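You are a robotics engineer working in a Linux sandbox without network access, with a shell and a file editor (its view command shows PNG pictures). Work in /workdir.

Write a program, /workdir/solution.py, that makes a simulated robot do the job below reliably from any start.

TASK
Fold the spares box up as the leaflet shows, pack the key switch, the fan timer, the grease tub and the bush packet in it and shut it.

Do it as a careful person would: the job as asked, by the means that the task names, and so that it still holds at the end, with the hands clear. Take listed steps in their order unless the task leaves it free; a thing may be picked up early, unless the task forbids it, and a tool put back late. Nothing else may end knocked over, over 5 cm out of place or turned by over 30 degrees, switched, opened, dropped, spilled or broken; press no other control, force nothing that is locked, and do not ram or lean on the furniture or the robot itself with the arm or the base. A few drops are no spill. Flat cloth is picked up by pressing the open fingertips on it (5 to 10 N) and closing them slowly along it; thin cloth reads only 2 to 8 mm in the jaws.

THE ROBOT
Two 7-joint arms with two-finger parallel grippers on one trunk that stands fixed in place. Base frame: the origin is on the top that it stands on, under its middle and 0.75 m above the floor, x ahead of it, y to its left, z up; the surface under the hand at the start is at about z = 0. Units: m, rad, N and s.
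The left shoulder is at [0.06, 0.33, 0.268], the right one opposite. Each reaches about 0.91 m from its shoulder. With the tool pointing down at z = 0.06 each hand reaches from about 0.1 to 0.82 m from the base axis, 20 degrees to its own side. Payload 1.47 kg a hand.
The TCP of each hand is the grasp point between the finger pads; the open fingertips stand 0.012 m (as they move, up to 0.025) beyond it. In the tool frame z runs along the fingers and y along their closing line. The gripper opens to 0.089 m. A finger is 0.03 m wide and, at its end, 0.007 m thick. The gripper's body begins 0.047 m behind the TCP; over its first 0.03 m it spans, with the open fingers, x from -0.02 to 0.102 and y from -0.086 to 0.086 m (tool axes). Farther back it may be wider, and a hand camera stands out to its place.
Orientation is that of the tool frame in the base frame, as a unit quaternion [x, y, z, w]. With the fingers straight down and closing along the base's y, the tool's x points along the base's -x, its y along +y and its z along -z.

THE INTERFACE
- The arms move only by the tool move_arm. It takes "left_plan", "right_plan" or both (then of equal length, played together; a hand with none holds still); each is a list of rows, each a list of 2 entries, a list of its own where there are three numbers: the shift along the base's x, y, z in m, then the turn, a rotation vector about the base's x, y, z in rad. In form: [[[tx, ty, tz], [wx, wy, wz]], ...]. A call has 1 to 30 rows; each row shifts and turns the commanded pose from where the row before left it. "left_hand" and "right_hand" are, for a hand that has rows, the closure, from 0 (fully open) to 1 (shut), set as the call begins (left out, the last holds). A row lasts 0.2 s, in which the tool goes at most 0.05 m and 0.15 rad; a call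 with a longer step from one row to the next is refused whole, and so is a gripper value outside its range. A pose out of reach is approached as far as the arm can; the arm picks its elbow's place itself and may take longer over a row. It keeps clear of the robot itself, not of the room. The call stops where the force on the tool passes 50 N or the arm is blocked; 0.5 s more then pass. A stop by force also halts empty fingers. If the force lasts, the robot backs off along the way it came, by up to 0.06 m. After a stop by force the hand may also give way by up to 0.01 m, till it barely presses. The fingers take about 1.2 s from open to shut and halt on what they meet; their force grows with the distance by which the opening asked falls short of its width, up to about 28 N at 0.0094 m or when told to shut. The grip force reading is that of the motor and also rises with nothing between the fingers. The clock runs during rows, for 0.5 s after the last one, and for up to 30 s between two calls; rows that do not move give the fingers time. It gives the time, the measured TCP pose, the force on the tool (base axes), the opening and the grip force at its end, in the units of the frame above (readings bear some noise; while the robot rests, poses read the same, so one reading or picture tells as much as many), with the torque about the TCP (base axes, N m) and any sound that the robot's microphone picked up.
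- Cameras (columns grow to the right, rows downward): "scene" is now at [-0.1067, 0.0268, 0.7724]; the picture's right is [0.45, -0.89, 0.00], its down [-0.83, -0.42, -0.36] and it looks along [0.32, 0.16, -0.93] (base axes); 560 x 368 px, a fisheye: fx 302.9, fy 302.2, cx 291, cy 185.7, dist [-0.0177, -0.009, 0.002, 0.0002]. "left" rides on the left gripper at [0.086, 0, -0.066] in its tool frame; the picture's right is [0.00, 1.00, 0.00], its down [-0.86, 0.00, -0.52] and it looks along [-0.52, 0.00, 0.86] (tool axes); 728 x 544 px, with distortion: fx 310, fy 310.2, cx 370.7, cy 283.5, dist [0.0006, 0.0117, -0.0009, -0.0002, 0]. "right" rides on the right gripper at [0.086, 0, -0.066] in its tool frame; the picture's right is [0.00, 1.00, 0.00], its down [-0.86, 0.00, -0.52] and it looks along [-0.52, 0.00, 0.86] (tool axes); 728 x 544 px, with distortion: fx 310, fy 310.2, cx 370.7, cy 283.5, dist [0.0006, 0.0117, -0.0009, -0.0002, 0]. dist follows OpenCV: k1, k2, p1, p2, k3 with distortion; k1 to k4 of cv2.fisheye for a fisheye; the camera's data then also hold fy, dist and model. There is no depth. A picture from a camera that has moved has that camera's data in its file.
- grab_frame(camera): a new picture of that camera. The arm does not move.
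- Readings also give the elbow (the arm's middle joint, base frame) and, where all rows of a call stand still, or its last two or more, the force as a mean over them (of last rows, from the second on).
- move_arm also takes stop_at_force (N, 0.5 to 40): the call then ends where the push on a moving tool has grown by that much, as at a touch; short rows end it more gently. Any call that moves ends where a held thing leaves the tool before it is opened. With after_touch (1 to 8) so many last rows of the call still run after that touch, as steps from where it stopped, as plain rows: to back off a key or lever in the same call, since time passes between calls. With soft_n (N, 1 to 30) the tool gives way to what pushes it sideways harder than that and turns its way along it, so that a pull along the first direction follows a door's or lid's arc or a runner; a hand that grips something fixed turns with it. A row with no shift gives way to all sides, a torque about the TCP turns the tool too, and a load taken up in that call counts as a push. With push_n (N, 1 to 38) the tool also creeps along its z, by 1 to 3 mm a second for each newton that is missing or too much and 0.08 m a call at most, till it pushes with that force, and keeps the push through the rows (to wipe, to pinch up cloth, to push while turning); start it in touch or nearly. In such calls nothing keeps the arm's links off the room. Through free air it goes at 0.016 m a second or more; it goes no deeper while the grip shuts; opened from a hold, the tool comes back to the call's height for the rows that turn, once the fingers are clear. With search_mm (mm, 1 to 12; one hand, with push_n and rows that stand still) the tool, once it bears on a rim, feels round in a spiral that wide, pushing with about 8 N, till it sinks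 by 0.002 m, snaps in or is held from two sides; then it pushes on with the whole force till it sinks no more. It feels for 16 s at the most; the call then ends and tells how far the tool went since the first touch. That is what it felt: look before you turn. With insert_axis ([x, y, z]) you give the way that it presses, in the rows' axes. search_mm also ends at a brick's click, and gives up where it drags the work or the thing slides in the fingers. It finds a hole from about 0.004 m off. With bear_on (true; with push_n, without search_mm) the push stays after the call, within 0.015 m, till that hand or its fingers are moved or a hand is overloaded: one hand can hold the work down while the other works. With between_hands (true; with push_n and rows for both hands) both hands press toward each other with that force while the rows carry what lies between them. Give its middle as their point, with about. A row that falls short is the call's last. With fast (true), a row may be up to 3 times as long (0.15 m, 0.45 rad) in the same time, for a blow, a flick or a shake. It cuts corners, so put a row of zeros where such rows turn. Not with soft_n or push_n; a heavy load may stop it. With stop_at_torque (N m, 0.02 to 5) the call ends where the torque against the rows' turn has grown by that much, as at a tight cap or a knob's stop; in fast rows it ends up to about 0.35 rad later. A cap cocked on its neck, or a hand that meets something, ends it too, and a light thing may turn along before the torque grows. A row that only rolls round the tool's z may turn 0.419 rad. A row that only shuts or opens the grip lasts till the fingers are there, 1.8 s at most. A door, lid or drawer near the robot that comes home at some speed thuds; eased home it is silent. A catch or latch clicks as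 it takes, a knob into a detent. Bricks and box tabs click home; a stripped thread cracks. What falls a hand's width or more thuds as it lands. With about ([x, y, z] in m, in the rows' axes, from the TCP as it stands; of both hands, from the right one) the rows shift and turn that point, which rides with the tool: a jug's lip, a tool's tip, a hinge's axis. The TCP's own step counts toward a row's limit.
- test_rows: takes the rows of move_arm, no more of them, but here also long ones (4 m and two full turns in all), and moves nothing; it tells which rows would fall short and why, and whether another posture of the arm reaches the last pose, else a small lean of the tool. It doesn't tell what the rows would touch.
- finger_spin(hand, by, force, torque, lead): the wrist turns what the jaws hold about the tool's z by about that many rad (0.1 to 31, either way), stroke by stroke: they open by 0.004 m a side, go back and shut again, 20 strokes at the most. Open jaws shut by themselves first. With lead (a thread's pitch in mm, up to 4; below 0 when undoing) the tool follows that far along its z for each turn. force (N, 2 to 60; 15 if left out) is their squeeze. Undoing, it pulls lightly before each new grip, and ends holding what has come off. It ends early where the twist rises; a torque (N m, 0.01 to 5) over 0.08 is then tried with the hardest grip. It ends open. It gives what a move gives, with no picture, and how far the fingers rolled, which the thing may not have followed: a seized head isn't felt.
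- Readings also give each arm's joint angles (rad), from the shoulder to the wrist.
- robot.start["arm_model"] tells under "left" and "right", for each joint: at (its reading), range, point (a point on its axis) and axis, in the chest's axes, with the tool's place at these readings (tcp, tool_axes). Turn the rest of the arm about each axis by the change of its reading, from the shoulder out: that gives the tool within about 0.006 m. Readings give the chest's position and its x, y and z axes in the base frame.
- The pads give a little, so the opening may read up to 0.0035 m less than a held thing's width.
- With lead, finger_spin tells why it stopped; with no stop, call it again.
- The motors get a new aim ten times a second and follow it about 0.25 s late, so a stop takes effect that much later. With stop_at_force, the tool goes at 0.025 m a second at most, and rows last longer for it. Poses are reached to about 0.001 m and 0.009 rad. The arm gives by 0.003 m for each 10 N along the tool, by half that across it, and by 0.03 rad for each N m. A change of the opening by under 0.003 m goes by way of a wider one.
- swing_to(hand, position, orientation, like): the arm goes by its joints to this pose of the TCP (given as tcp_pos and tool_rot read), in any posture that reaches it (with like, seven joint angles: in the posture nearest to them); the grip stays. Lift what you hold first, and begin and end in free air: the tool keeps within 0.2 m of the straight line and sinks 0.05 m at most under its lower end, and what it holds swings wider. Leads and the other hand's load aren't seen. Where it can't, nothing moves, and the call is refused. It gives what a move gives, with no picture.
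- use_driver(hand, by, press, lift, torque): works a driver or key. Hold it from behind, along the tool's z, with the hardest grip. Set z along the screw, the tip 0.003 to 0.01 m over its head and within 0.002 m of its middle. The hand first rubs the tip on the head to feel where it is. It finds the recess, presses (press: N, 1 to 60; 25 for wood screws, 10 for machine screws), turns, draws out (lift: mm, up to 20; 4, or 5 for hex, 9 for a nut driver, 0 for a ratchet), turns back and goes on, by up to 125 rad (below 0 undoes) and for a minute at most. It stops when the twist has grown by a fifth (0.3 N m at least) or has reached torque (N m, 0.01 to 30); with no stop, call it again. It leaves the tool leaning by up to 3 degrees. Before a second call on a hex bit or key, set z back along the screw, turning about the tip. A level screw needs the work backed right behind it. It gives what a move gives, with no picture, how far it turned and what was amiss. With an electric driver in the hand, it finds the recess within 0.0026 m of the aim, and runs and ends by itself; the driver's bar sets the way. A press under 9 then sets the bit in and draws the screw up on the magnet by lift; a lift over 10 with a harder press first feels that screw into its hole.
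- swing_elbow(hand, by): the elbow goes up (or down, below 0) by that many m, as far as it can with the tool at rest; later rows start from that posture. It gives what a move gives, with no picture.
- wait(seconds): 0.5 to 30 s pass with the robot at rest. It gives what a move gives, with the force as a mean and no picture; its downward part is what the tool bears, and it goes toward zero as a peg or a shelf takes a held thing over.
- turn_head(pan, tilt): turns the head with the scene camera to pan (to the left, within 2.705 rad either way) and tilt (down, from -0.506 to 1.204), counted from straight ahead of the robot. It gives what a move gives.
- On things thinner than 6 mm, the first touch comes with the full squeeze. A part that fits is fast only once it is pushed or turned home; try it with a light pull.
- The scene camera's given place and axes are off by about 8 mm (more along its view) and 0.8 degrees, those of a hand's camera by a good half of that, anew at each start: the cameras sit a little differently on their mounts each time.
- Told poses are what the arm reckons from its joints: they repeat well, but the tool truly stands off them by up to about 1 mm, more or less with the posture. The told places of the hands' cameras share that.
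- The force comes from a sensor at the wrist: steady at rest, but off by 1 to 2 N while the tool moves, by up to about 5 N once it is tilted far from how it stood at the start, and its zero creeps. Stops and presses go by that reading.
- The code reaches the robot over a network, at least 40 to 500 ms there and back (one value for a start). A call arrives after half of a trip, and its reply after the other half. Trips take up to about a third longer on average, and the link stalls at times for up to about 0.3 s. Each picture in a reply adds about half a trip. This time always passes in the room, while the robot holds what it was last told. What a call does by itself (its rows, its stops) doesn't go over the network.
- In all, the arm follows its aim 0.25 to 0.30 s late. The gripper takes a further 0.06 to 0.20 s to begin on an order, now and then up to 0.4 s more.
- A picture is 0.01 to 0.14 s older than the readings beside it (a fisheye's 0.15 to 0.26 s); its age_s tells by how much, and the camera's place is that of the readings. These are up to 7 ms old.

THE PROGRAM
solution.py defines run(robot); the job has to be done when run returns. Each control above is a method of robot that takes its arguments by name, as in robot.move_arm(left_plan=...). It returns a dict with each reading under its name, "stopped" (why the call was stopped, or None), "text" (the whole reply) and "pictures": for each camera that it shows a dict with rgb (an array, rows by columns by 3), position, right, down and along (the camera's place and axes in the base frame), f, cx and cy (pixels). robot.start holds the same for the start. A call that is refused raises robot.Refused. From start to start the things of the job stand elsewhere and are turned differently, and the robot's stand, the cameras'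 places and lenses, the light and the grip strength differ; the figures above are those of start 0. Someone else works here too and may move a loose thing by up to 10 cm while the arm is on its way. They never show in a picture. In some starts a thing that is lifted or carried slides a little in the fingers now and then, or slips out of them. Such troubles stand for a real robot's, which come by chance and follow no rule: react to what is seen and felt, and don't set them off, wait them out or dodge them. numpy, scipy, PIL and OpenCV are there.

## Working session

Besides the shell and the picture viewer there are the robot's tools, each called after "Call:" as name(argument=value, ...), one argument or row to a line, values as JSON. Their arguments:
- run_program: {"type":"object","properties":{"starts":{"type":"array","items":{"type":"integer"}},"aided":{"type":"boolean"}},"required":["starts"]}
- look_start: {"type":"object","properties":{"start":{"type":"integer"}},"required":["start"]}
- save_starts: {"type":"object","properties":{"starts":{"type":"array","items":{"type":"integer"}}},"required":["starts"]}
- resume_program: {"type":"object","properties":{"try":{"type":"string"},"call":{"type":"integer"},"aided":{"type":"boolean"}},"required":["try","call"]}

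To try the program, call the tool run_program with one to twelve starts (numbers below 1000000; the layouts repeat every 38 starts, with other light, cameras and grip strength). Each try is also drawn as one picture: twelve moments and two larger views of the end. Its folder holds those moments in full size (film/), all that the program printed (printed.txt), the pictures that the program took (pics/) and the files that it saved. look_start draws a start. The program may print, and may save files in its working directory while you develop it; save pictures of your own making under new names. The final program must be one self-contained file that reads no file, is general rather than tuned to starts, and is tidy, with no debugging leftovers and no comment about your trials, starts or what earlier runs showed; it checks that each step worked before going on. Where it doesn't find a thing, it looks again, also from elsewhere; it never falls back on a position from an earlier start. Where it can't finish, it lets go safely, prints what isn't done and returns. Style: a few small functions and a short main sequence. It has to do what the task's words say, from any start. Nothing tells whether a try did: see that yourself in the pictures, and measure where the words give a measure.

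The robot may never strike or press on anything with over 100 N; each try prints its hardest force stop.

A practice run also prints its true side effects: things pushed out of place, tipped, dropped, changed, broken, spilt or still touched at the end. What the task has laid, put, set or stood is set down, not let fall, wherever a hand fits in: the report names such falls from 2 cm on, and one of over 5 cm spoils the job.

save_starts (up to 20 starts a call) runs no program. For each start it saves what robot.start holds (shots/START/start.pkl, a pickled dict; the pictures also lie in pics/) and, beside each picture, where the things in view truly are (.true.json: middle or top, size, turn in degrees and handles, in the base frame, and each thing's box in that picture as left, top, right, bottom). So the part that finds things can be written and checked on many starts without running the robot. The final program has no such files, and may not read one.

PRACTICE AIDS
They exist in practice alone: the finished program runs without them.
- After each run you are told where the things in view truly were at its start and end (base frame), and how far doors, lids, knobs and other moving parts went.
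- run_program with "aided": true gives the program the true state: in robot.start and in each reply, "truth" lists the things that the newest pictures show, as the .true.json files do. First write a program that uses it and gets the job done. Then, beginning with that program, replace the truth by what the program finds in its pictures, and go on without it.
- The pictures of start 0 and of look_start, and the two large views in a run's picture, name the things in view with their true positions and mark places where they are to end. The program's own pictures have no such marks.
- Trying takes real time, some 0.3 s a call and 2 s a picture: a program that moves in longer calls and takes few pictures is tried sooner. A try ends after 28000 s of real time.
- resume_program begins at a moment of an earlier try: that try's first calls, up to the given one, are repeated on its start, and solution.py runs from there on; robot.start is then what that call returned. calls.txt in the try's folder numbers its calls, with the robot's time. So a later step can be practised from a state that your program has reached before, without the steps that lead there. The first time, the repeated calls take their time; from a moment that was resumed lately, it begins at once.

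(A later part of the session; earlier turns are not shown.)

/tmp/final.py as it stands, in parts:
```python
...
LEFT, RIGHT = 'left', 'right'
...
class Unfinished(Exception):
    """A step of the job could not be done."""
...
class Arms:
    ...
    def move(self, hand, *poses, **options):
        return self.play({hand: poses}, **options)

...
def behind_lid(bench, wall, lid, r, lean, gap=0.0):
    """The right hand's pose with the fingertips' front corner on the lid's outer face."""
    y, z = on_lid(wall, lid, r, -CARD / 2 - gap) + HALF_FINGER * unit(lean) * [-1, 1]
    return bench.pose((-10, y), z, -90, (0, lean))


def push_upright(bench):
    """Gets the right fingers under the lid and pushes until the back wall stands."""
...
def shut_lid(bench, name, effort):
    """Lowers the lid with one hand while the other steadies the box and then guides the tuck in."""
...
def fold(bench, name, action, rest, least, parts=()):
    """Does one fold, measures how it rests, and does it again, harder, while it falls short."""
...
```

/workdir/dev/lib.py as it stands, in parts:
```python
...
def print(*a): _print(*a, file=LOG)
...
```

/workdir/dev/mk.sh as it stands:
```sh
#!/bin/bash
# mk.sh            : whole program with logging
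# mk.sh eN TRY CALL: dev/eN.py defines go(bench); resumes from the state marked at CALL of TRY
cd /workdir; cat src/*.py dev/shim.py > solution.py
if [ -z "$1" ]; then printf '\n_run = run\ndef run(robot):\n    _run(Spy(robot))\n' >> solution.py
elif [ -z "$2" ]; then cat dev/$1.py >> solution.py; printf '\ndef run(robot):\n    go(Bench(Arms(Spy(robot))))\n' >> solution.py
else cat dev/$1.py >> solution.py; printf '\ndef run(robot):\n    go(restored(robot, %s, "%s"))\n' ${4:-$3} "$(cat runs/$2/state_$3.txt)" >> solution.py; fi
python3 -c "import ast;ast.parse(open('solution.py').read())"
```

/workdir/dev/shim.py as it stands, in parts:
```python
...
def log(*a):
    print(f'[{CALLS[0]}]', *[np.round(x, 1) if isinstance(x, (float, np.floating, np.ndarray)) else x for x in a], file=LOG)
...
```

View /workdir/runs/055_start186/film.png

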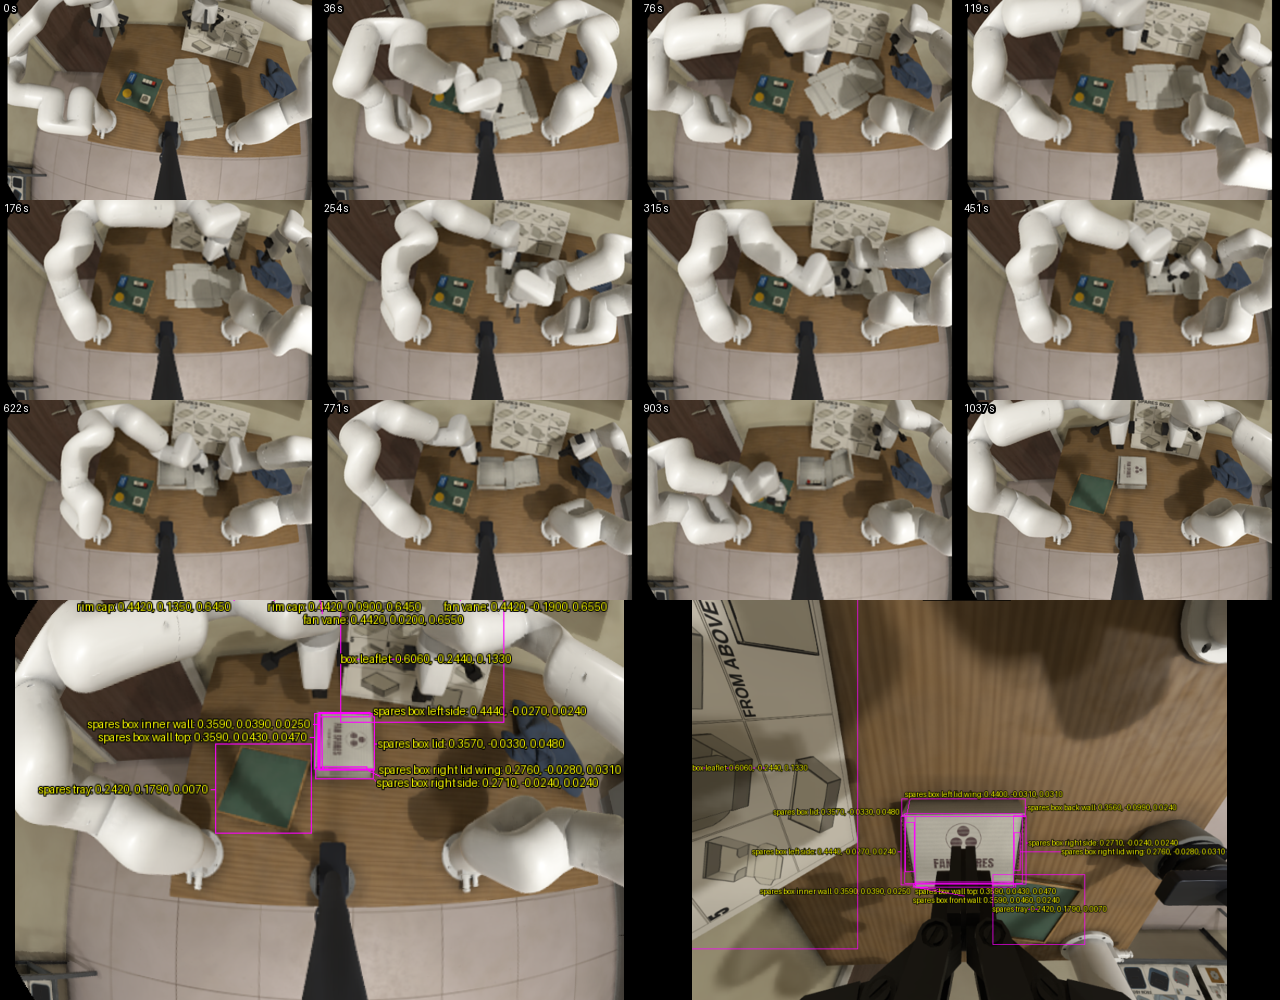

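```bash
cd /workdir && cat > /tmp/t4.py <<'E'
import json,glob,numpy as np,re
for d in sorted(glob.glob('runs/04[5-9]_*')+glob.glob('runs/05[35]_*')):
    raw=[json.loads(l) for l in open(d+'/raw.txt')]
    marks=[(int(m[1]),m[2]) for m in re.finditer(r'\[(\d+)\] == (.*) t=',open(d+'/log.txt').read())]
    last={}; out=[]
    for r in raw:
        for t in r.get('truth') or []:
            n=t['name']
            if n not in ('key switch','fan timer','grease tub','bush packet','spares tray'): continue
            c=np.array(t['centre'][:2])*1000
            step=([m for k,m in marks if k<r['call']] or ['prep'])[-1]
            if n in last and np.linalg.norm(c-last[n][0])>12 and (step!=n or np.linalg.norm(c-last[n][0])<105 and r['call']-last[n][1]<5): out.append(f"{n} {np.linalg.norm(c-last[n][0]):.0f}mm calls {last[n][1]}-{r['call']} in {step}")
            last[n]=(c,r['call'])
    if out: print(d[5:],out)
E
python3 /tmp/t4.py
python3 - <<'E'
import glob,re,numpy as np
for d in sorted(glob.glob('/workdir/runs/04[5-9]_*')+glob.glob('/workdir/runs/05[35]_*')):
    last=None;step='prep'
    for l in open(d+'/log.txt'):
        if '==' in l: step=l.strip()
        if 'carry' in l or 'slide' in l: last=None
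        m=re.search(r'fit q=(\d+) \[([^\]]*)\]',l)
        if m and int(m[1])>70:
            p=np.array(m[2].split(),float)
            if last is not None and np.linalg.norm(p[:2]-last[:2])>14: print(d[14:],step,last,p)
            last=p
E
```

```text
045_start15 ['key switch 32mm calls 493-494 in key switch']
045_start23 ['grease tub 41mm calls 524-525 in grease tub']
045_start34 ['bush packet 18mm calls 506-507 in bush packet', 'bush packet 69mm calls 507-508 in bush packet']
045_start5 ['grease tub 18mm calls 456-457 in grease tub', 'grease tub 15mm calls 457-458 in grease tub', 'grease tub 33mm calls 458-459 in grease tub']
045_start7 ['bush packet 78mm calls 676-677 in bush packet']
046_start10 ['bush packet 30mm calls 215-216 in front wall']
046_start27 ['spares tray 17mm calls 512-542 in lid', 'spares tray 15mm calls 549-579 in lid']
046_start31 ['spares tray 17mm calls 465-497 in lid', 'spares tray 15mm calls 503-535 in lid']
046_start34 ['bush packet 12mm calls 567-568 in lid']
047_start11 ['bush packet 31mm calls 224-225 in front wall']
048_start12 ['key switch 30mm calls 435-436 in key switch']
048_start14 ['grease tub 15mm calls 516-517 in grease tub', 'grease tub 36mm calls 517-518 in grease tub', 'grease tub 40mm calls 518-519 in grease tub']
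048_start2 ['fan timer 14mm calls 410-411 in fan timer', 'fan timer 40mm calls 411-412 in fan timer', 'fan timer 36mm calls 412-413 in fan timer']
048_start6 ['fan timer 14mm calls 475-476 in fan timer', 'fan timer 50mm calls 477-478 in fan timer']
049_start92 ['grease tub 25mm calls 461-462 in grease tub', 'grease tub 13mm calls 462-463 in grease tub', 'grease tub 46mm calls 463-464 in grease tub']
053_start109 ['key switch 22mm calls 404-405 in key switch', 'key switch 17mm calls 405-406 in key switch']
053_start135 ['key switch 36mm calls 435-436 in key switch', 'key switch 16mm calls 436-437 in key switch']
053_start144 ['bush packet 80mm calls 464-465 in bush packet']
055_start153 ['bush packet 95mm calls 524-525 in bush packet']
055_start165 ['fan timer 13mm calls 425-426 in fan timer', 'fan timer 56mm calls 426-427 in fan timer']
045_start0 prep [ 213.5 -176.6  -13. ] [ 286.7 -137.    -7.3]
045_start1 prep [203.8 145.5 -19.7] [271.9 172.5  -6.3]
045_start10 prep [ 170.3 -135.2   34.9] [ 265.2 -162.2    9.5]
045_start10 prep [ 265.  -161.8    9.5] [ 285.9 -162.3    2.8]
045_start13 prep [205.7 222.4   4.4] [258.5 181.9   2.8]
045_start13 prep [258.3 182.3   2.8] [273.7 170.3   1.3]
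045_start15 prep [ 140.3 -164.5   77.1] [ 254.6 -185.9   26.6]
045_start15 prep [ 254.8 -185.9   26.6] [ 296.4 -198.8    9.8]
045_start15 [258] == front wall t=465 [ 323.9 -210.7    0.7] [ 325.3 -226.     1.1]
045_start23 prep [ 186.  -154.1  117.6] [237.4 -90.2  51.4]
045_start23 prep [238.3 -89.6  51.5] [277.7 -49.7  13.8]
045_start23 prep [277.9 -49.7  13.8] [295.3 -38.6   5.1]
045_start27 prep [  51.9 -155.5   94.6] [ 174.  -184.6   47.2]
045_start27 prep [ 174.3 -184.8   47.2] [ 231.  -184.5   13.3]
045_start29 prep [ 125.2 -157.9   91.9] [ 136.8 -192.7   62.5]
045_start29 prep [ 138.1 -193.2   62.6] [ 190.4 -204.8   35.5]
045_start29 prep [ 190.3 -205.2   35.5] [ 220.4 -190.8   18.6]
045_start29 prep [ 220.5 -190.8   18.6] [ 231.1 -180.3   13.4]
045_start31 prep [168.3 -98.1  60.8] [280.7 -56.4  11.4]
045_start31 prep [280.8 -56.7  11.4] [297.4 -54.3   3.7]
045_start34 prep [ 194.2 -105.8  102. ] [ 284.8 -160.1   31.3]
045_start5 prep [ 229.6 -148.5  -82.7] [ 247.8 -196.8  -48.6]
045_start5 prep [ 246.9 -197.1  -48.6] [ 279.4 -194.6  -25.7]
045_start7 prep [ 200.8 -152.2   79.2] [240.9 -65.7  31. ]
045_start7 prep [246.  -78.   30.3] [279.6 -54.2  11.2]
045_start7 prep [279.9 -54.1  11.2] [296.7 -49.4   4.3]
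046_start0 [0] == variant 148 140 3.5 [ 213.6 -176.4  -13. ] [ 285.5 -138.6   -7.6]
046_start0 [0] == variant 148 140 3.5 [ 284.7 -138.9   -7.5] [ 297.7 -129.6   -3.9]
046_start1 [0] == variant 142 140 2.5 [203.8 145.7 -19.7] [268.7 175.2  -7.7]
046_start1 [409] == lid t=819 [3.523e+02 1.921e+02 2.000e-01] [358.5 358.4  -1.8]
046_start1 [508] == lid t=1006 [358.5 358.4  -1.8] [378.5 429.8  11.4]
046_start10 [0] == variant 142 130 3.5 [ 170.4 -134.7   35. ] [ 279.  -151.5    3.3]
046_start10 [0] == variant 142 130 3.5 [ 278.9 -152.     3.3] [ 291.2 -144.6   -4.6]
046_start10 [413] == lid t=744 [356.5 -43.   -1.2] [366.9 -20.7   1.1]
046_start10 [450] == lid t=796 [366.9 -20.7   1.1] [363.3   8.3  12.6]
046_start10 [487] == lid t=849 [362.8   9.3  12.7] [364.2  27.3  19.3]
046_start10 [524] == lid t=906 [364.   27.3  19.3] [356.6  45.4  26.9]
046_start13 [0] == variant 136 130 2.5 [206.2 222.4   4.4] [257.7 180.6   3. ]
046_start13 [0] == variant 136 130 2.5 [257.4 180.9   3. ] [270.8 171.4   1.8]
046_start15 [0] == variant 148 140 3.5 [ 140.5 -164.7   77.1] [ 252.9 -187.2   25.4]
046_start15 [0] == variant 148 140 3.5 [ 252.8 -187.2   25.5] [ 295.6 -198.2    8.5]
046_start23 [0] == variant 142 140 2.5 [ 185.9 -153.9  117.6] [236.4 -89.8  51.2]
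046_start23 [0] == variant 142 140 2.5 [237.2 -89.6  51.3] [276.4 -48.5  13. ]
046_start23 [0] == variant 142 140 2.5 [276.2 -48.6  13.5] [297.4 -37.6   3.4]
046_start23 [456] == lid t=783 [350.4  58.4   0.4] [363.6 115.    8.6]
046_start23 [493] == lid t=836 [363.6 115.    8.6] [364.8 135.   16.1]
046_start23 [569] == lid t=946 [368.2 146.5  18.2] [369.5 167.7  20.3]
046_start27 [0] == variant 136 140 3.5 [  51.7 -155.2   94.6] [ 162.6 -190.1   52.7]
046_start27 [0] == variant 136 140 3.5 [ 162.6 -190.2   52.8] [ 203.3 -190.9   22.9]
046_start27 [0] == variant 136 140 3.5 [ 203.2 -191.2   23. ] [ 228.9 -179.2    9.8]
046_start27 [0] == variant 136 140 3.5 [ 228.7 -179.2    9.8] [ 245.9 -174.5    3.4]
046_start27 [504] == lid t=1015 [327.8 -54.8  -0.7] [346.3  22.    9.2]
046_start27 [541] == lid t=1078 [346.3  22.    9.2] [351.4  40.6  11. ]
046_start27 [578] == lid t=1144 [351.7  39.7  11.3] [355.   56.8  12.8]
046_start29 [0] == variant 148 130 2.5 [ 125.1 -157.7   91.9] [ 148.1 -198.7   56.2]
046_start29 [0] == variant 148 130 2.5 [ 149.6 -198.6   56.3] [ 126.6 -196.2   35.6]
046_start29 [0] == variant 148 130 2.5 [ 127.4 -196.2   35.6] [ 203.  -200.    12.3]
046_start29 [0] == variant 148 130 2.5 [ 202.5 -200.3   12.3] [ 222.5 -196.     4.9]
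046_start31 [0] == variant 142 130 3.5 [168.2 -97.9  60.8] [255.4 -59.9  18.4]
046_start31 [0] == variant 142 130 3.5 [255.6 -60.2  18.4] [283.8 -54.5   6.5]
046_start31 [0] == variant 142 130 3.5 [283.8 -54.5   6.5] [298.4 -54.2   2.2]
046_start31 [420] == lid t=748 [353.5  57.1  -0.4] [355.7  97.1   2.1]
046_start31 [458] == lid t=802 [355.7  97.1   2.1] [362.5 121.6   5.4]
046_start31 [534] == lid t=918 [362.5 121.6   5.4] [378.1 170.1  11.3]
046_start34 [0] == variant 136 130 2.5 [ 194.5 -105.6  102. ] [ 285.6 -164.2   28.4]
046_start5 [0] == variant 136 140 3.5 [ 229.4 -148.4  -82.8] [ 251.8 -192.9  -47.9]
046_start5 [0] == variant 136 140 3.5 [ 251.  -193.4  -48. ] [ 279.  -195.3  -26. ]
046_start5 [405] == lid t=737 [354.1 -84.8  -0.4] [365.3 -47.8   6.8]
046_start5 [442] == lid t=790 [365.3 -47.8   6.8] [372.7 -27.2  13.5]
046_start5 [479] == lid t=846 [372.7 -27.2  13.5] [375.5  -8.9  20.3]
046_start5 [516] == lid t=898 [374.5  -8.1  20.6] [371.6   7.2  28.3]
046_start7 [0] == variant 148 130 2.5 [ 200.6 -152.1   79.2] [236.9 -61.3  30.4]
046_start7 [0] == variant 148 130 2.5 [241.7 -73.6  29.7] [283.8 -52.1   9.9]
046_start7 [0] == variant 148 130 2.5 [284.3 -51.8   9.9] [299.9 -49.8   3.5]
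047_start1 prep [203.6 145.6 -19.7] [270.5 174.7  -7.6]
047_start11 prep [164.7 -59.6  61.1] [178.4 -50.8  39.8]
047_start11 prep [178.3 -50.2  39.8] [234.5 -46.2  16. ]
047_start11 prep [233.5 -45.4  16. ] [259.3 -41.3   7.1]
047_start11 prep [259.2 -41.3   7.1] [277.5 -34.7   2.6]
047_start13 prep [206.3 222.2   4.4] [260.5 180.4   2.5]
047_start13 prep [260.5 180.7   2.5] [274.9 169.4   1.4]
047_start2 prep [ 278.4 -196.1   -2.8] [ 296.8 -184.2   -1.2]
047_start2 [97] == near side t=163 [ 323.4 -179.2   -0.4] [ 348.9 -181.4    0.4]
047_start22 prep [ 236.7 -145.4  -65.5] [ 251.  -161.8  -28.2]
047_start27 prep [  52.  -155.3   94.6] [ 175.5 -174.3   43.9]
047_start27 prep [ 175.4 -174.6   43.9] [ 227.8 -176.8    9.6]
047_start29 prep [ 125.3 -157.7   91.9] [ 147.8 -197.8   55.3]
047_start29 prep [ 149.2 -197.8   55.4] [ 210.6 -211.1   19.1]
047_start29 prep [ 210.6 -211.2   19.1] [ 224.1 -201.6    3.6]
047_start3 prep [ 220.2 -110.8  -38.3] [285.2 -58.  -18.8]
047_start3 prep [287.7 -59.7 -18.7] [292.  -39.6  -6.2]
047_start4 prep [207.1 161.8 -41.8] [260.1 184.7 -18.2]
047_start6 prep [ 253.6 -276.6  -52.4] [ 284.2 -230.4  -22.8]
047_start6 prep [ 280.2 -229.9  -22.9] [ 293.3 -209.1   -8.7]
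047_start8 prep [ 227.2 -203.9  -19.3] [ 287.4 -138.8   -8. ]
047_start8 prep [ 287.5 -140.5   -8. ] [ 297.9 -123.4   -2.9]
047_start9 prep [195.1 -98.6 124.6] [242.3 -35.4  40.5]
047_start9 prep [242.8 -35.9  40.5] [276.1  -7.5  14.7]
047_start9 prep [276.3  -7.5  14.8] [296.3  -0.9   4.1]
048_start11 prep [164.7 -59.6  61.1] [191.9 -68.3  32.7]
048_start11 prep [191.3 -67.7  32.7] [206.8 -43.3  16.7]
048_start11 prep [206.3 -43.6  16.8] [238.7 -41.5  10.6]
048_start11 prep [238.2 -41.4  10.6] [257.4 -37.7   5.8]
048_start12 prep [ 134.4 -168.3   15.8] [ 236.1 -158.1    4. ]
048_start12 prep [ 235.7 -158.4    3.9] [ 264.9 -146.2   -1.8]
048_start12 prep [ 264.7 -146.2   -1.8] [ 286.5 -140.    -6.2]
048_start14 prep [147.2 119.2  75.4] [238.4 168.6  20.1]
048_start14 prep [240.  168.4  20.1] [285.1 164.8  -0.8]
048_start2 prep [ 278.4 -196.2   -2.8] [ 296.1 -184.3   -0.8]
048_start22 prep [ 236.6 -145.3  -65.5] [ 252.1 -163.1  -27. ]
048_start27 prep [  51.9 -155.2   94.6] [ 160.3 -189.8   50.3]
048_start27 prep [ 160.6 -189.4   50.3] [ 212.8 -184.5   16. ]
048_start27 prep [ 212.4 -184.5   16.1] [ 225.1 -177.     5.8]
048_start29 prep [ 125.  -157.9   91.9] [ 148.7 -198.5   54.9]
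048_start29 prep [ 149.8 -198.5   55. ] [ 211.7 -207.6   18.9]
048_start3 prep [ 219.6 -110.8  -38.3] [277.2 -64.  -20.4]
048_start3 prep [278.8 -65.4 -20.4] [290.7 -49.8  -6.9]
048_start4 prep [207.3 161.9 -41.8] [262.5 181.  -16.8]
048_start6 prep [ 253.4 -276.5  -52.4] [ 283.7 -229.3  -23. ]
048_start6 prep [ 280.  -228.4  -23. ] [ 295.1 -210.    -9.5]
048_start8 prep [ 227.3 -204.   -19.3] [ 289.7 -144.6   -7.9]
048_start8 prep [ 290.2 -146.4   -7.9] [ 300.9 -129.7   -3.1]
048_start9 prep [195.2 -98.5 124.6] [242.9 -40.6  48.2]
048_start9 prep [243.5 -40.9  48.2] [273.7 -12.2  15.6]
048_start9 prep [274.1 -12.2  15.6] [291.7  -1.4   5.2]
049_start100 prep [ 214.  -162.3  -59.3] [ 252.5 -169.7  -31.6]
049_start100 prep [ 254.3 -173.1  -31.6] [ 287.1 -167.1  -11.1]
049_start100 prep [ 288.3 -170.4  -11.3] [ 299.2 -161.3   -4.5]
049_start101 prep [217.4 137.9 141.8] [182.6 152.  105.5]
049_start101 prep [182.7 151.5 105.5] [160.2 156.6  86.5]
049_start101 prep [160.7 156.2  86.4] [229.7 177.   28.8]
049_start101 prep [229.9 176.4  28.8] [269.4 173.1   9.1]
049_start102 prep [ 182.8 -104.2  118.8] [ 218.9 -118.    63.8]
049_start102 prep [ 220.6 -118.6   63.9] [294.9 -95.6  19.5]
049_start102 prep [294.7 -95.5  19.5] [300.2 -79.8   5. ]
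049_start104 prep [122.1 160.5   5.3] [275.2 185.8   1.1]
049_start104 prep [274.7 186.1   1.1] [294.4 187.3  -0. ]
049_start106 prep [ 280.5 -220.5  -16.2] [ 287.3 -207.7   -6.3]
049_start108 prep [ 188.  -163.7   71.8] [ 256.9 -189.4   24.1]
049_start108 prep [ 257.4 -189.4   24.1] [ 283.1 -193.     8.9]
049_start108 prep [ 282.8 -193.3    8.9] [ 297.2 -190.4    2.2]
049_start92 prep [ 209.2 -265.8   85.6] [ 268.8 -210.6   31.2]
049_start92 prep [ 269.3 -211.5   31.2] [ 290.8 -197.1   10.4]
049_start93 prep [189.1 151.4  70.4] [263.9 174.4  22.4]
049_start93 prep [263.6 173.8  22.5] [296.3 181.1   6.3]
049_start94 prep [ 231.8 -282.8  -69.4] [ 255.8 -226.3  -36.7]
049_start94 prep [ 256.3 -227.2  -36.6] [ 268.2 -200.2  -16.8]
049_start94 prep [ 268.5 -201.5  -16.8] [ 277.6 -186.3   -6.7]
049_start95 prep [ 253.9 -166.9  -77.5] [ 271.2 -161.7  -37.4]
049_start95 prep [ 273.1 -163.6  -37.3] [ 287.1 -158.5  -20.3]
049_start96 prep [205.8 151.8   5.2] [266.9 169.5   0.3]
049_start96 prep [266.5 169.6   0.3] [290.3 170.4   0.4]
049_start97 prep [227.9 111.1  47.7] [260.4 152.7  15.8]
049_start97 prep [260.8 152.6  15.8] [267.8 178.2   7.4]
053_start109 prep [ 229.6 -164.2  -30.4] [ 271.9 -164.4  -12.4]
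053_start109 prep [ 270.3 -164.6  -12.4] [ 282.8 -157.7   -6.4]
053_start111 prep [ 234.8 -150.5  -32. ] [ 259.8 -155.1  -12.1]
053_start112 prep [ 155.3 -162.6   77.9] [ 245.3 -141.9   25.9]
053_start112 prep [ 246.1 -142.2   25.9] [ 281.1 -137.     8.8]
053_start112 prep [ 281.2 -137.     8.8] [ 297.4 -135.2    3.2]
053_start113 prep [176.1 118.7 150.9] [171.3 138.  106.8]
053_start113 prep [171.4 136.8 106.8] [162.2 150.4  80.9]
053_start113 prep [162.6 149.1  80.9] [250.2 179.   21.6]
053_start113 prep [250.7 177.8  21.6] [271.1 176.1   7.7]
053_start114 prep [ 212.  -178.8  -13.4] [ 283.7 -139.4   -7.2]
053_start115 prep [205.5 145.8 -19.6] [271.3 171.9  -8.8]
053_start119 prep [ 236.7 -148.2  -83.1] [ 242.3 -184.1  -41. ]
053_start119 prep [ 242.1 -185.2  -41. ] [ 264.1 -184.9  -23.7]
053_start121 prep [ 190.3 -158.7   80.4] [237.2 -86.1  30.7]
053_start121 prep [237.4 -86.8  30.6] [276.6 -56.8  11.4]
053_start121 prep [277.  -57.   11.4] [302.8 -51.6   2.1]
053_start124 prep [ 177.8 -133.3   35.1] [ 265.8 -159.4    8.9]
053_start132 prep [ 236.1 -286.8  -69.3] [ 261.  -228.2  -36.4]
053_start132 prep [ 260.3 -229.5  -36.4] [ 275.2 -195.4  -14.3]
053_start132 prep [ 275.1 -197.7  -14.4] [ 281.9 -181.7   -5.8]
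053_start135 prep [226.2 117.6  49.4] [261.1 162.   16.5]
053_start135 prep [261.3 162.1  16.4] [275.4 180.6   5.9]
055_start151 prep [177.1 113.3 150.9] [149.4 128.3 118.2]
055_start151 prep [149.2 128.3 118.2] [171.9 146.7  91.1]
055_start151 prep [172.7 144.3  91.1] [249.3 151.   32.4]
055_start151 prep [249.7 149.3  32.4] [272.4 171.8  11.9]
055_start152 prep [ 216.1 -176.3  -13.4] [ 289.4 -141.2   -6.7]
055_start153 prep [203.  141.5 -18.8] [264.7 171.3  -8.4]
055_start153 prep [264.6 173.2  -8.5] [279.6 176.4  -4. ]
055_start156 prep [213.1 149.1 -42.6] [256.6 176.  -12.9]
055_start157 prep [ 236.7 -157.6  -82.9] [ 253.  -171.8  -37.6]
055_start163 prep [175.4 -63.7  61.4] [233.  -47.8  22.9]
055_start163 prep [232.6 -47.7  23.1] [245.1 -40.6  12.3]
055_start163 prep [245.  -40.4  12.4] [262.  -33.6   5.1]
055_start165 prep [209.3 222.3   4.4] [256.  173.9   2.7]
055_start165 prep [255.8 174.1   2.7] [269.9 162.9   0.7]
055_start168 prep [ 214.  -269.7   81. ] [ 206.5 -203.2   30.8]
055_start168 prep [ 206.5 -203.1   30.8] [ 263.6 -185.2   12.1]
055_start168 prep [ 263.5 -185.2   12.2] [ 284.7 -181.9    5. ]
055_start173 prep [221.5 111.   48.3] [252.7 194.2  21.2]
055_start173 prep [253.4 193.5  21.2] [280.5 203.1   7.5]
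055_start177 prep [213.  132.3 142. ] [158.9 122.2 107.8]
055_start177 prep [154.3 132.9  86.6] [222.7 172.9  29.3]
055_start177 prep [222.9 171.8  29.3] [257.2 174.7  12.9]
055_start177 prep [257.4 174.5  12.9] [272.1 174.1   6.7]
055_start179 prep [  47.4 -157.1   94.4] [ 166.5 -187.6   47.7]
055_start179 prep [ 166.5 -186.5   47.7] [ 236.3 -179.3   10.8]
055_start186 prep [ 190.9 -105.   102.4] [ 274.7 -166.8   29.6]
```

```bash
cd /workdir && for d in runs/049_* runs/053_* runs/055_*; do sed -n '/== lid/,$p' $d/log.txt | grep "fit q" | tail -1 | sed -E 's/.*fit (q=[0-9]+).* (BW=[0-9/]+ L=[0-9/]+).*/\1 \2/' | tr '\n' ';'; done; echo; sed -n '/== lid/,$p' runs/055_start186/log.txt | grep -v scan | cut -c1-140 | tail -14
```

```text
q=89 BW=89/87 L=89/92;q=88 BW=88/88 L=91/93;q=94 BW=86/89 L=90/93;q=91 BW=87/87 L=91/91;q=87 BW=87/88 L=89/94;q=89 BW=87/90 L=89/92;q=92 BW=86/87 L=93/92;q=88 BW=88/89 L=89/94;q=93 BW=86/87 L=89/89;q=91 BW=88/87 L=91/91;q=90 BW=88/88 L=90/93;q=93 BW=86/89 L=90/93;q=91 BW=87/88 L=91/93;q=95 BW=86/89 L=89/92;q=91 BW=87/88 L=90/94;q=93 BW=86/88 L=90/93;q=94 BW=87/89 L=90/94;q=89 BW=87/87 L=91/92;q=89 BW=87/87 L=91/93;q=94 BW=88/89 L=88/92;q=89 BW=86/89 L=89/93;q=89 BW=86/90 L=90/91;q=91 BW=86/88 L=89/92;q=88 BW=87/89 L=89/93;q=90 BW=89/88 L=90/93;q=89 BW=86/87 L=89/92;q=84 BW=87/87 L=90/94;q=92 BW=86/90 L=90/91;q=89 BW=87/89 L=89/92;q=89 BW=83/88 L=98/94;q=91 BW=89/87 L=90/91;
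[559] lower 58 [ 0.4 -1.   2. ] [-3.9  3.6 16.8]
[560]    snap [357. -26.  -1.] BW=91 L=56 NW=91 T=78 WT=85
[563] lower 69 [0.2 0.8 3.3] [ 0.1 -0.3 -1.1]
[564]    snap [357. -26.  -1.] BW=91 L=64 NW=91 T=78 WT=85
[566] lower 84 [-1.8 -0.4  9.6] [ 0.1  0.7 -0.9]
[567]    snap [357. -26.  -1.] BW=91 L=79 NW=91 T=97 WT=85
[569] lower 90 [-2.1  2.1  9.6] [ 0.6 -0.3 -0.7]
[570]    snap [357. -26.  -1.] BW=91 L=89 NW=91 T=91 WT=85
[575] pressed [-0.9 -0.2 10.3] 51.0
[576]    snap [357. -26.  -1.] BW=91 L=92 NW=91 WT=85
[578] eased [0.3 1.2 0.5] 57.0
[579]    snap [357. -26.  -1.] BW=87 L=91 NW=91 T=88 WT=85
[583]   fit q=91 [356.8 -25.   -0.9] err [-0.2  1.   0.1] FS=92 NS=92 FFE=90/90 NFE=90/90 FBE=98 NBE=90 FW=90/89 WT=90/85 IW=90/94 BW=89/87 
[583] DONE
```

```bash
cd /workdir && grep "== lid" runs/055_start186/log.txt; cat > dev/e20.py <<'E'

def half(bench, name, effort):
    if effort == 0:
        push_upright(bench)
        bench.arms.move(RIGHT, *[behind_lid(bench, 90, a, 50, -15) for a in (35, 48, 58)], step=5)
        raise Unfinished('test')
    shut_lid(bench, name, effort)

def go(bench):
    fold(bench, 'lid', half, 92, 172, ['back wall'])
    fold(bench, 'lid', shut_lid, 92, 172, ['back wall'])
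    log('DONE')
E
bash dev/mk.sh e20 055_start186 $(grep "== lid" runs/055_start186/log.txt | sed -E 's/\[([0-9]+)\].*/\1/')
```

```text
[546] == lid t=987
```

Call:
resume_program(
  try="055_start186",
  call=546,
  aided=true,
)

```text
start 186: the program ran to its end; ended at 1124 s after 93 calls; force stops 1, the hardest at 50 N; side effects: none; picture: runs/056_start186/film.png
truly, at the start (base frame, m): spares box middle [0.191, -0.11, 0.002], turned -78.0 degrees; key switch middle [0.283, 0.133, 0.022], turned 76.0 degrees; spares box inside top [0.193, -0.11, 0.003], turned -78.0 degrees; fan timer middle [0.192, 0.14, 0.024], turned 76.0 degrees; grease tub middle [0.209, 0.233, 0.022], turned 76.0 degrees; bush packet middle [0.301, 0.229, 0.019], turned 166.0 degrees; spares box lid flap middle [0.453, -0.053, 0.002], turned to 0.0 degrees (shut 90.0, open 0.0); box leaflet middle [0.596, -0.239, 0.133], turned -98.0 degrees; spares box lid middle [0.37, -0.071, 0.002], turned to 0.0 degrees (shut 90.0, open 0.0); spares box right lid wing middle [0.394, -0.167, 0.002], turned to 0.0 degrees (shut 90.0, open 0.0); spares box left lid wing middle [0.352, 0.026, 0.002], turned to 0.0 degrees (shut 90.0, open 0.0); spares box back wall middle [0.284, -0.09, 0.002], turned to -0.0 degrees (shut 90.0, open 0.0); spares box right back ear middle [0.306, -0.197, 0.002], turned to 0.0 degrees (shut 90.0, open 0.0); spares tray middle [0.242, 0.179, 0.007], turned 76.0 degrees; spares box left back ear middle [0.26, 0.016, 0.002], turned to 0.0 degrees (shut 90.0, open 0.0); rim cap middle [0.442, 0.18, 0.645], turned -90.0 degrees
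truly, at the end (base frame, m): spares box inside top [0.36, -0.025, 0.003], turned 178.0 degrees; spares box wall top middle [0.362, 0.045, 0.047], turned to 84.8 degrees (shut 90.0, open 0.0); spares box lid middle [0.36, -0.03, 0.043], turned to 95.3 degrees (shut 90.0, open 0.0); spares box inner wall middle [0.362, 0.041, 0.025], turned to 94.2 degrees (shut 90.0, open 0.0); spares box front wall middle [0.362, 0.048, 0.024], turned to 89.4 degrees (shut 90.0, open 0.0); spares box lid flap middle [0.362, 0.037, 0.022], turned to 84.3 degrees (shut 90.0, open 0.0); spares box back wall middle [0.358, -0.096, 0.024], turned to 87.4 degrees (shut 90.0, open 0.0); spares box right lid wing middle [0.278, -0.026, 0.026], turned to 90.6 degrees (shut 90.0, open 0.0); spares box left lid wing middle [0.443, -0.031, 0.026], turned to 87.6 degrees (shut 90.0, open 0.0); spares box right side middle [0.274, -0.021, 0.024], turned to 89.7 degrees (shut 90.0, open 0.0); spares box left side middle [0.447, -0.026, 0.024], turned to 89.7 degrees (shut 90.0, open 0.0); box leaflet middle [0.606, -0.244, 0.133], turned -99.0 degrees; spares tray middle [0.242, 0.179, 0.007], turned 76.0 degrees; rim cap middle [0.442, 0.09, 0.645], turned -90.0 degrees; fan vane middle [0.442, 0.02, 0.655], turned 0.0 degrees; fan vane middle [0.442, -0.19, 0.655], turned 0.0 degrees
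truly, parts that move: spares box lid flap turns from 90 (shut) to 0 (open) degrees: 0 at the start, 0 to 135.7 on the way, 84.3 at the end; spares box lid turns from 90 (shut) to 0 (open) degrees: 0 at the start, -0.2 to 95.4 on the way, 95.3 at the end; spares box right lid wing turns from 90 (shut) to 0 (open) degrees: 0 at the start, -0.1 to 152.6 on the way, 90.6 at the end; spares box left lid wing turns from 90 (shut) to 0 (open) degrees: 0 at the start, 0 to 148.8 on the way, 87.6 at the end; spares box back wall turns from 90 (shut) to 0 (open) degrees: -0 at the start, -0.3 to 90.8 on the way, 87.4 at the end; spares box right back ear turns from 90 (shut) to 0 (open) degrees: 0 at the start, -27.3 to 157.7 on the way, 89.4 at the end; spares box left back ear turns from 90 (shut) to 0 (open) degrees: 0 at the start, -27.9 to 172 on the way, 89.4 at the end; spares box right side turns from 90 (shut) to 0 (open) degrees: 0 at the start, 0 to 145.9 on the way, 89.7 at the end
```

```bash
cd /workdir; grep -v -E "scan" runs/056_*/log.txt | sed -E 's/FS=.*IW=[0-9/]+//' | cut -c1-130 | head -70
```

```text
[546] == lid t=988
[552] pressed [-3.1  2.3 11.2] [387.1  53.6  46.3  88.7   4.9  12.5]
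[553] bear [-5.8  4.3 18.4] [386.9  52.4  46.1  88.5   5.   12.7]
[555] under [1.5 2.8 2. ] [ 342.1 -225.1  101.6  -91.4   -0.6  -39.7]
[556] behind [1.3 2.3 1.7]
[557] upright [ 0.5 -1.3  1.1]
[558]    snap [357. -26.  -1.] BW=91 L=21 NW=91 T=78 WT=84
[559]   > broken off: test
[565]   fit q=85 [356.5 -22.9  -1.8] err [-0.5  0.1  0.2]  BW=48/46 L=24/26 FW=85/86 NW=91/91 T=79/78
[565] == lid t=1014
[571] pressed [-3.7  2.1 11.7] [389.1  54.1  46.5  88.1   4.9  12.3]
[572] bear [-6.3  3.3 18.6] [389.1  53.5  46.1  88.    4.8  12.3]
[574] under [1.4 2.8 1.8] [ 341.3 -184.2  130.9  -91.9   -0.8  -39.7]
[575] behind [1.5 2.1 2. ]
[576] upright [0.4 0.8 1.1]
[577]    snap [358. -24.  -2.] BW=83 L=34 NW=91 T=78 WT=85
[578] lower 58 [ 0.6 -0.7  2.4] [-5.3  2.4 17.2]
[579]    snap [358. -24.  -2.] BW=91 L=56 NW=91 T=78 WT=85
[582] lower 69 [0.1 1.1 3.1] [ 0.3 -0.5 -0.7]
[583]    snap [358. -24.  -2.] BW=91 L=63 NW=91 T=78 WT=85
[585] lower 84 [-2.9 -1.8 12. ] [ 0.4  1.4 -0.5]
[586]    snap [358. -24.  -2.] BW=91 L=78 NW=91 T=101 WT=85
[588] lower 90 [-0.5  1.2  9.3] [ 0.5 -0.3 -0.7]
[589]    snap [358. -24.  -2.] BW=90 L=90 NW=91 T=90 WT=85
[594] pressed [-0.9 -0.6 11.1] 50.9
[595]    snap [358. -23.  -2.] BW=89 L=93 NW=91 WT=85
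[597] eased [0.3 1.1 0.4] 57.8
[598]    snap [359. -23.  -2.] BW=88 L=93 NW=91 WT=85
[602]   fit q=90 [358.9 -21.7  -2.2] err [-0.1  1.3 -0.2]  BW=88/88 L=88/93 FW=85/88 NW=90/91 T=79/86
[602] == lid t=1066
[608] pressed [-3.   2.5 11.9] [392.7  55.9  46.1  87.6   5.   12.3]
[609] bear [-5.8  4.  18.5] [392.8  55.2  45.9  87.6   5.1  12.5]
[611] under [1.5 2.2 2.3] [349.5   8.2  57.8 -92.1  -1.3 -40.1]
[612] behind [1.2 2.7 1.7]
[613] upright [0.5 1.5 0.8]
[614]    snap [359. -24.  -2.] BW=87 FW=88 L=93 T=87 WT=85
[615] lower 58 [0.4 1.1 0.5] [-4.5  2.8 17.3]
[616]    snap [359. -24.  -2.] BW=87 L=93 T=87 WT=85
[619] lower 69 [0.2 1.2 0.7] [-0.1  0.3 -0.7]
[620]    snap [359. -24.  -2.] BW=87 L=93 NW=91 T=87 WT=85
[622] lower 84 [0.2 1.6 1.6] [ 0.4 -0.1 -1. ]
[623]    snap [359. -24.  -2.] BW=87 L=93 NW=91 T=87 WT=85
[625] lower 90 [-1.7  1.7  7. ] [ 0.3 -0.1 -0.8]
[626]    snap [359. -24.  -2.] BW=87 L=94 NW=91 WT=85
[631] pressed [-2.  -0.1 12.5] 50.6
[632]    snap [360. -24.  -2.] BW=88 L=94 NW=91 WT=85
[634] eased [0.2 1.3 0.8] 58.0
[635]    snap [360. -23.  -2.] BW=87 L=95 NW=91 WT=85
[639]   fit q=91 [361.2 -21.   -2.3] err [ 1.2  2.  -0.3]  BW=87/87 L=89/95 FW=85/88 NW=90/91 T=79/84
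[639] DONE
```

```bash
cd /workdir && ls runs/003_start0/pics runs/004_start0/pics | head -40; ls /tmp/*.png /workdir/*.png 2>/dev/null | head -40
```

```text
runs/003_start0/pics:
000_left.json
000_left.png
000_right.json
000_right.png
000_scene.json
000_scene.png
002_right.json
002_right.png
004_right.json
004_right.png
006_right.json
006_right.png
009_right.json
009_right.png
012_right.json
012_right.png
014_right.json
014_right.png
017_right.json
017_right.png
018_scene.json
018_scene.png

runs/004_start0/pics:
000_left.json
000_left.png
000_right.json
000_right.png
000_scene.json
000_scene.png
003_right.json
003_right.png
005_right.json
005_right.png
008_right.json
008_right.png
010_right.json
010_right.png
012_right.json
/tmp/a.png
/tmp/b.png
/tmp/m.png
/tmp/m0.png
/tmp/m1.png
/tmp/m2.png
/tmp/m3.png
```

```bash
cd /workdir && python3 - <<'E'
from PIL import Image
import glob
fs=sorted(glob.glob('runs/004_start0/pics/0*_right.png'))[1:7]
W=Image.new('RGB',(1092,544))
for i,f in enumerate(fs): W.paste(Image.open(f).resize((364,272)),(364*(i%3),272*(i//3)))
W.save('/tmp/a.png'); print(fs)
E
```

```text
['runs/004_start0/pics/003_right.png', 'runs/004_start0/pics/005_right.png', 'runs/004_start0/pics/008_right.png', 'runs/004_start0/pics/010_right.png', 'runs/004_start0/pics/012_right.png', 'runs/004_start0/pics/014_right.png']
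```

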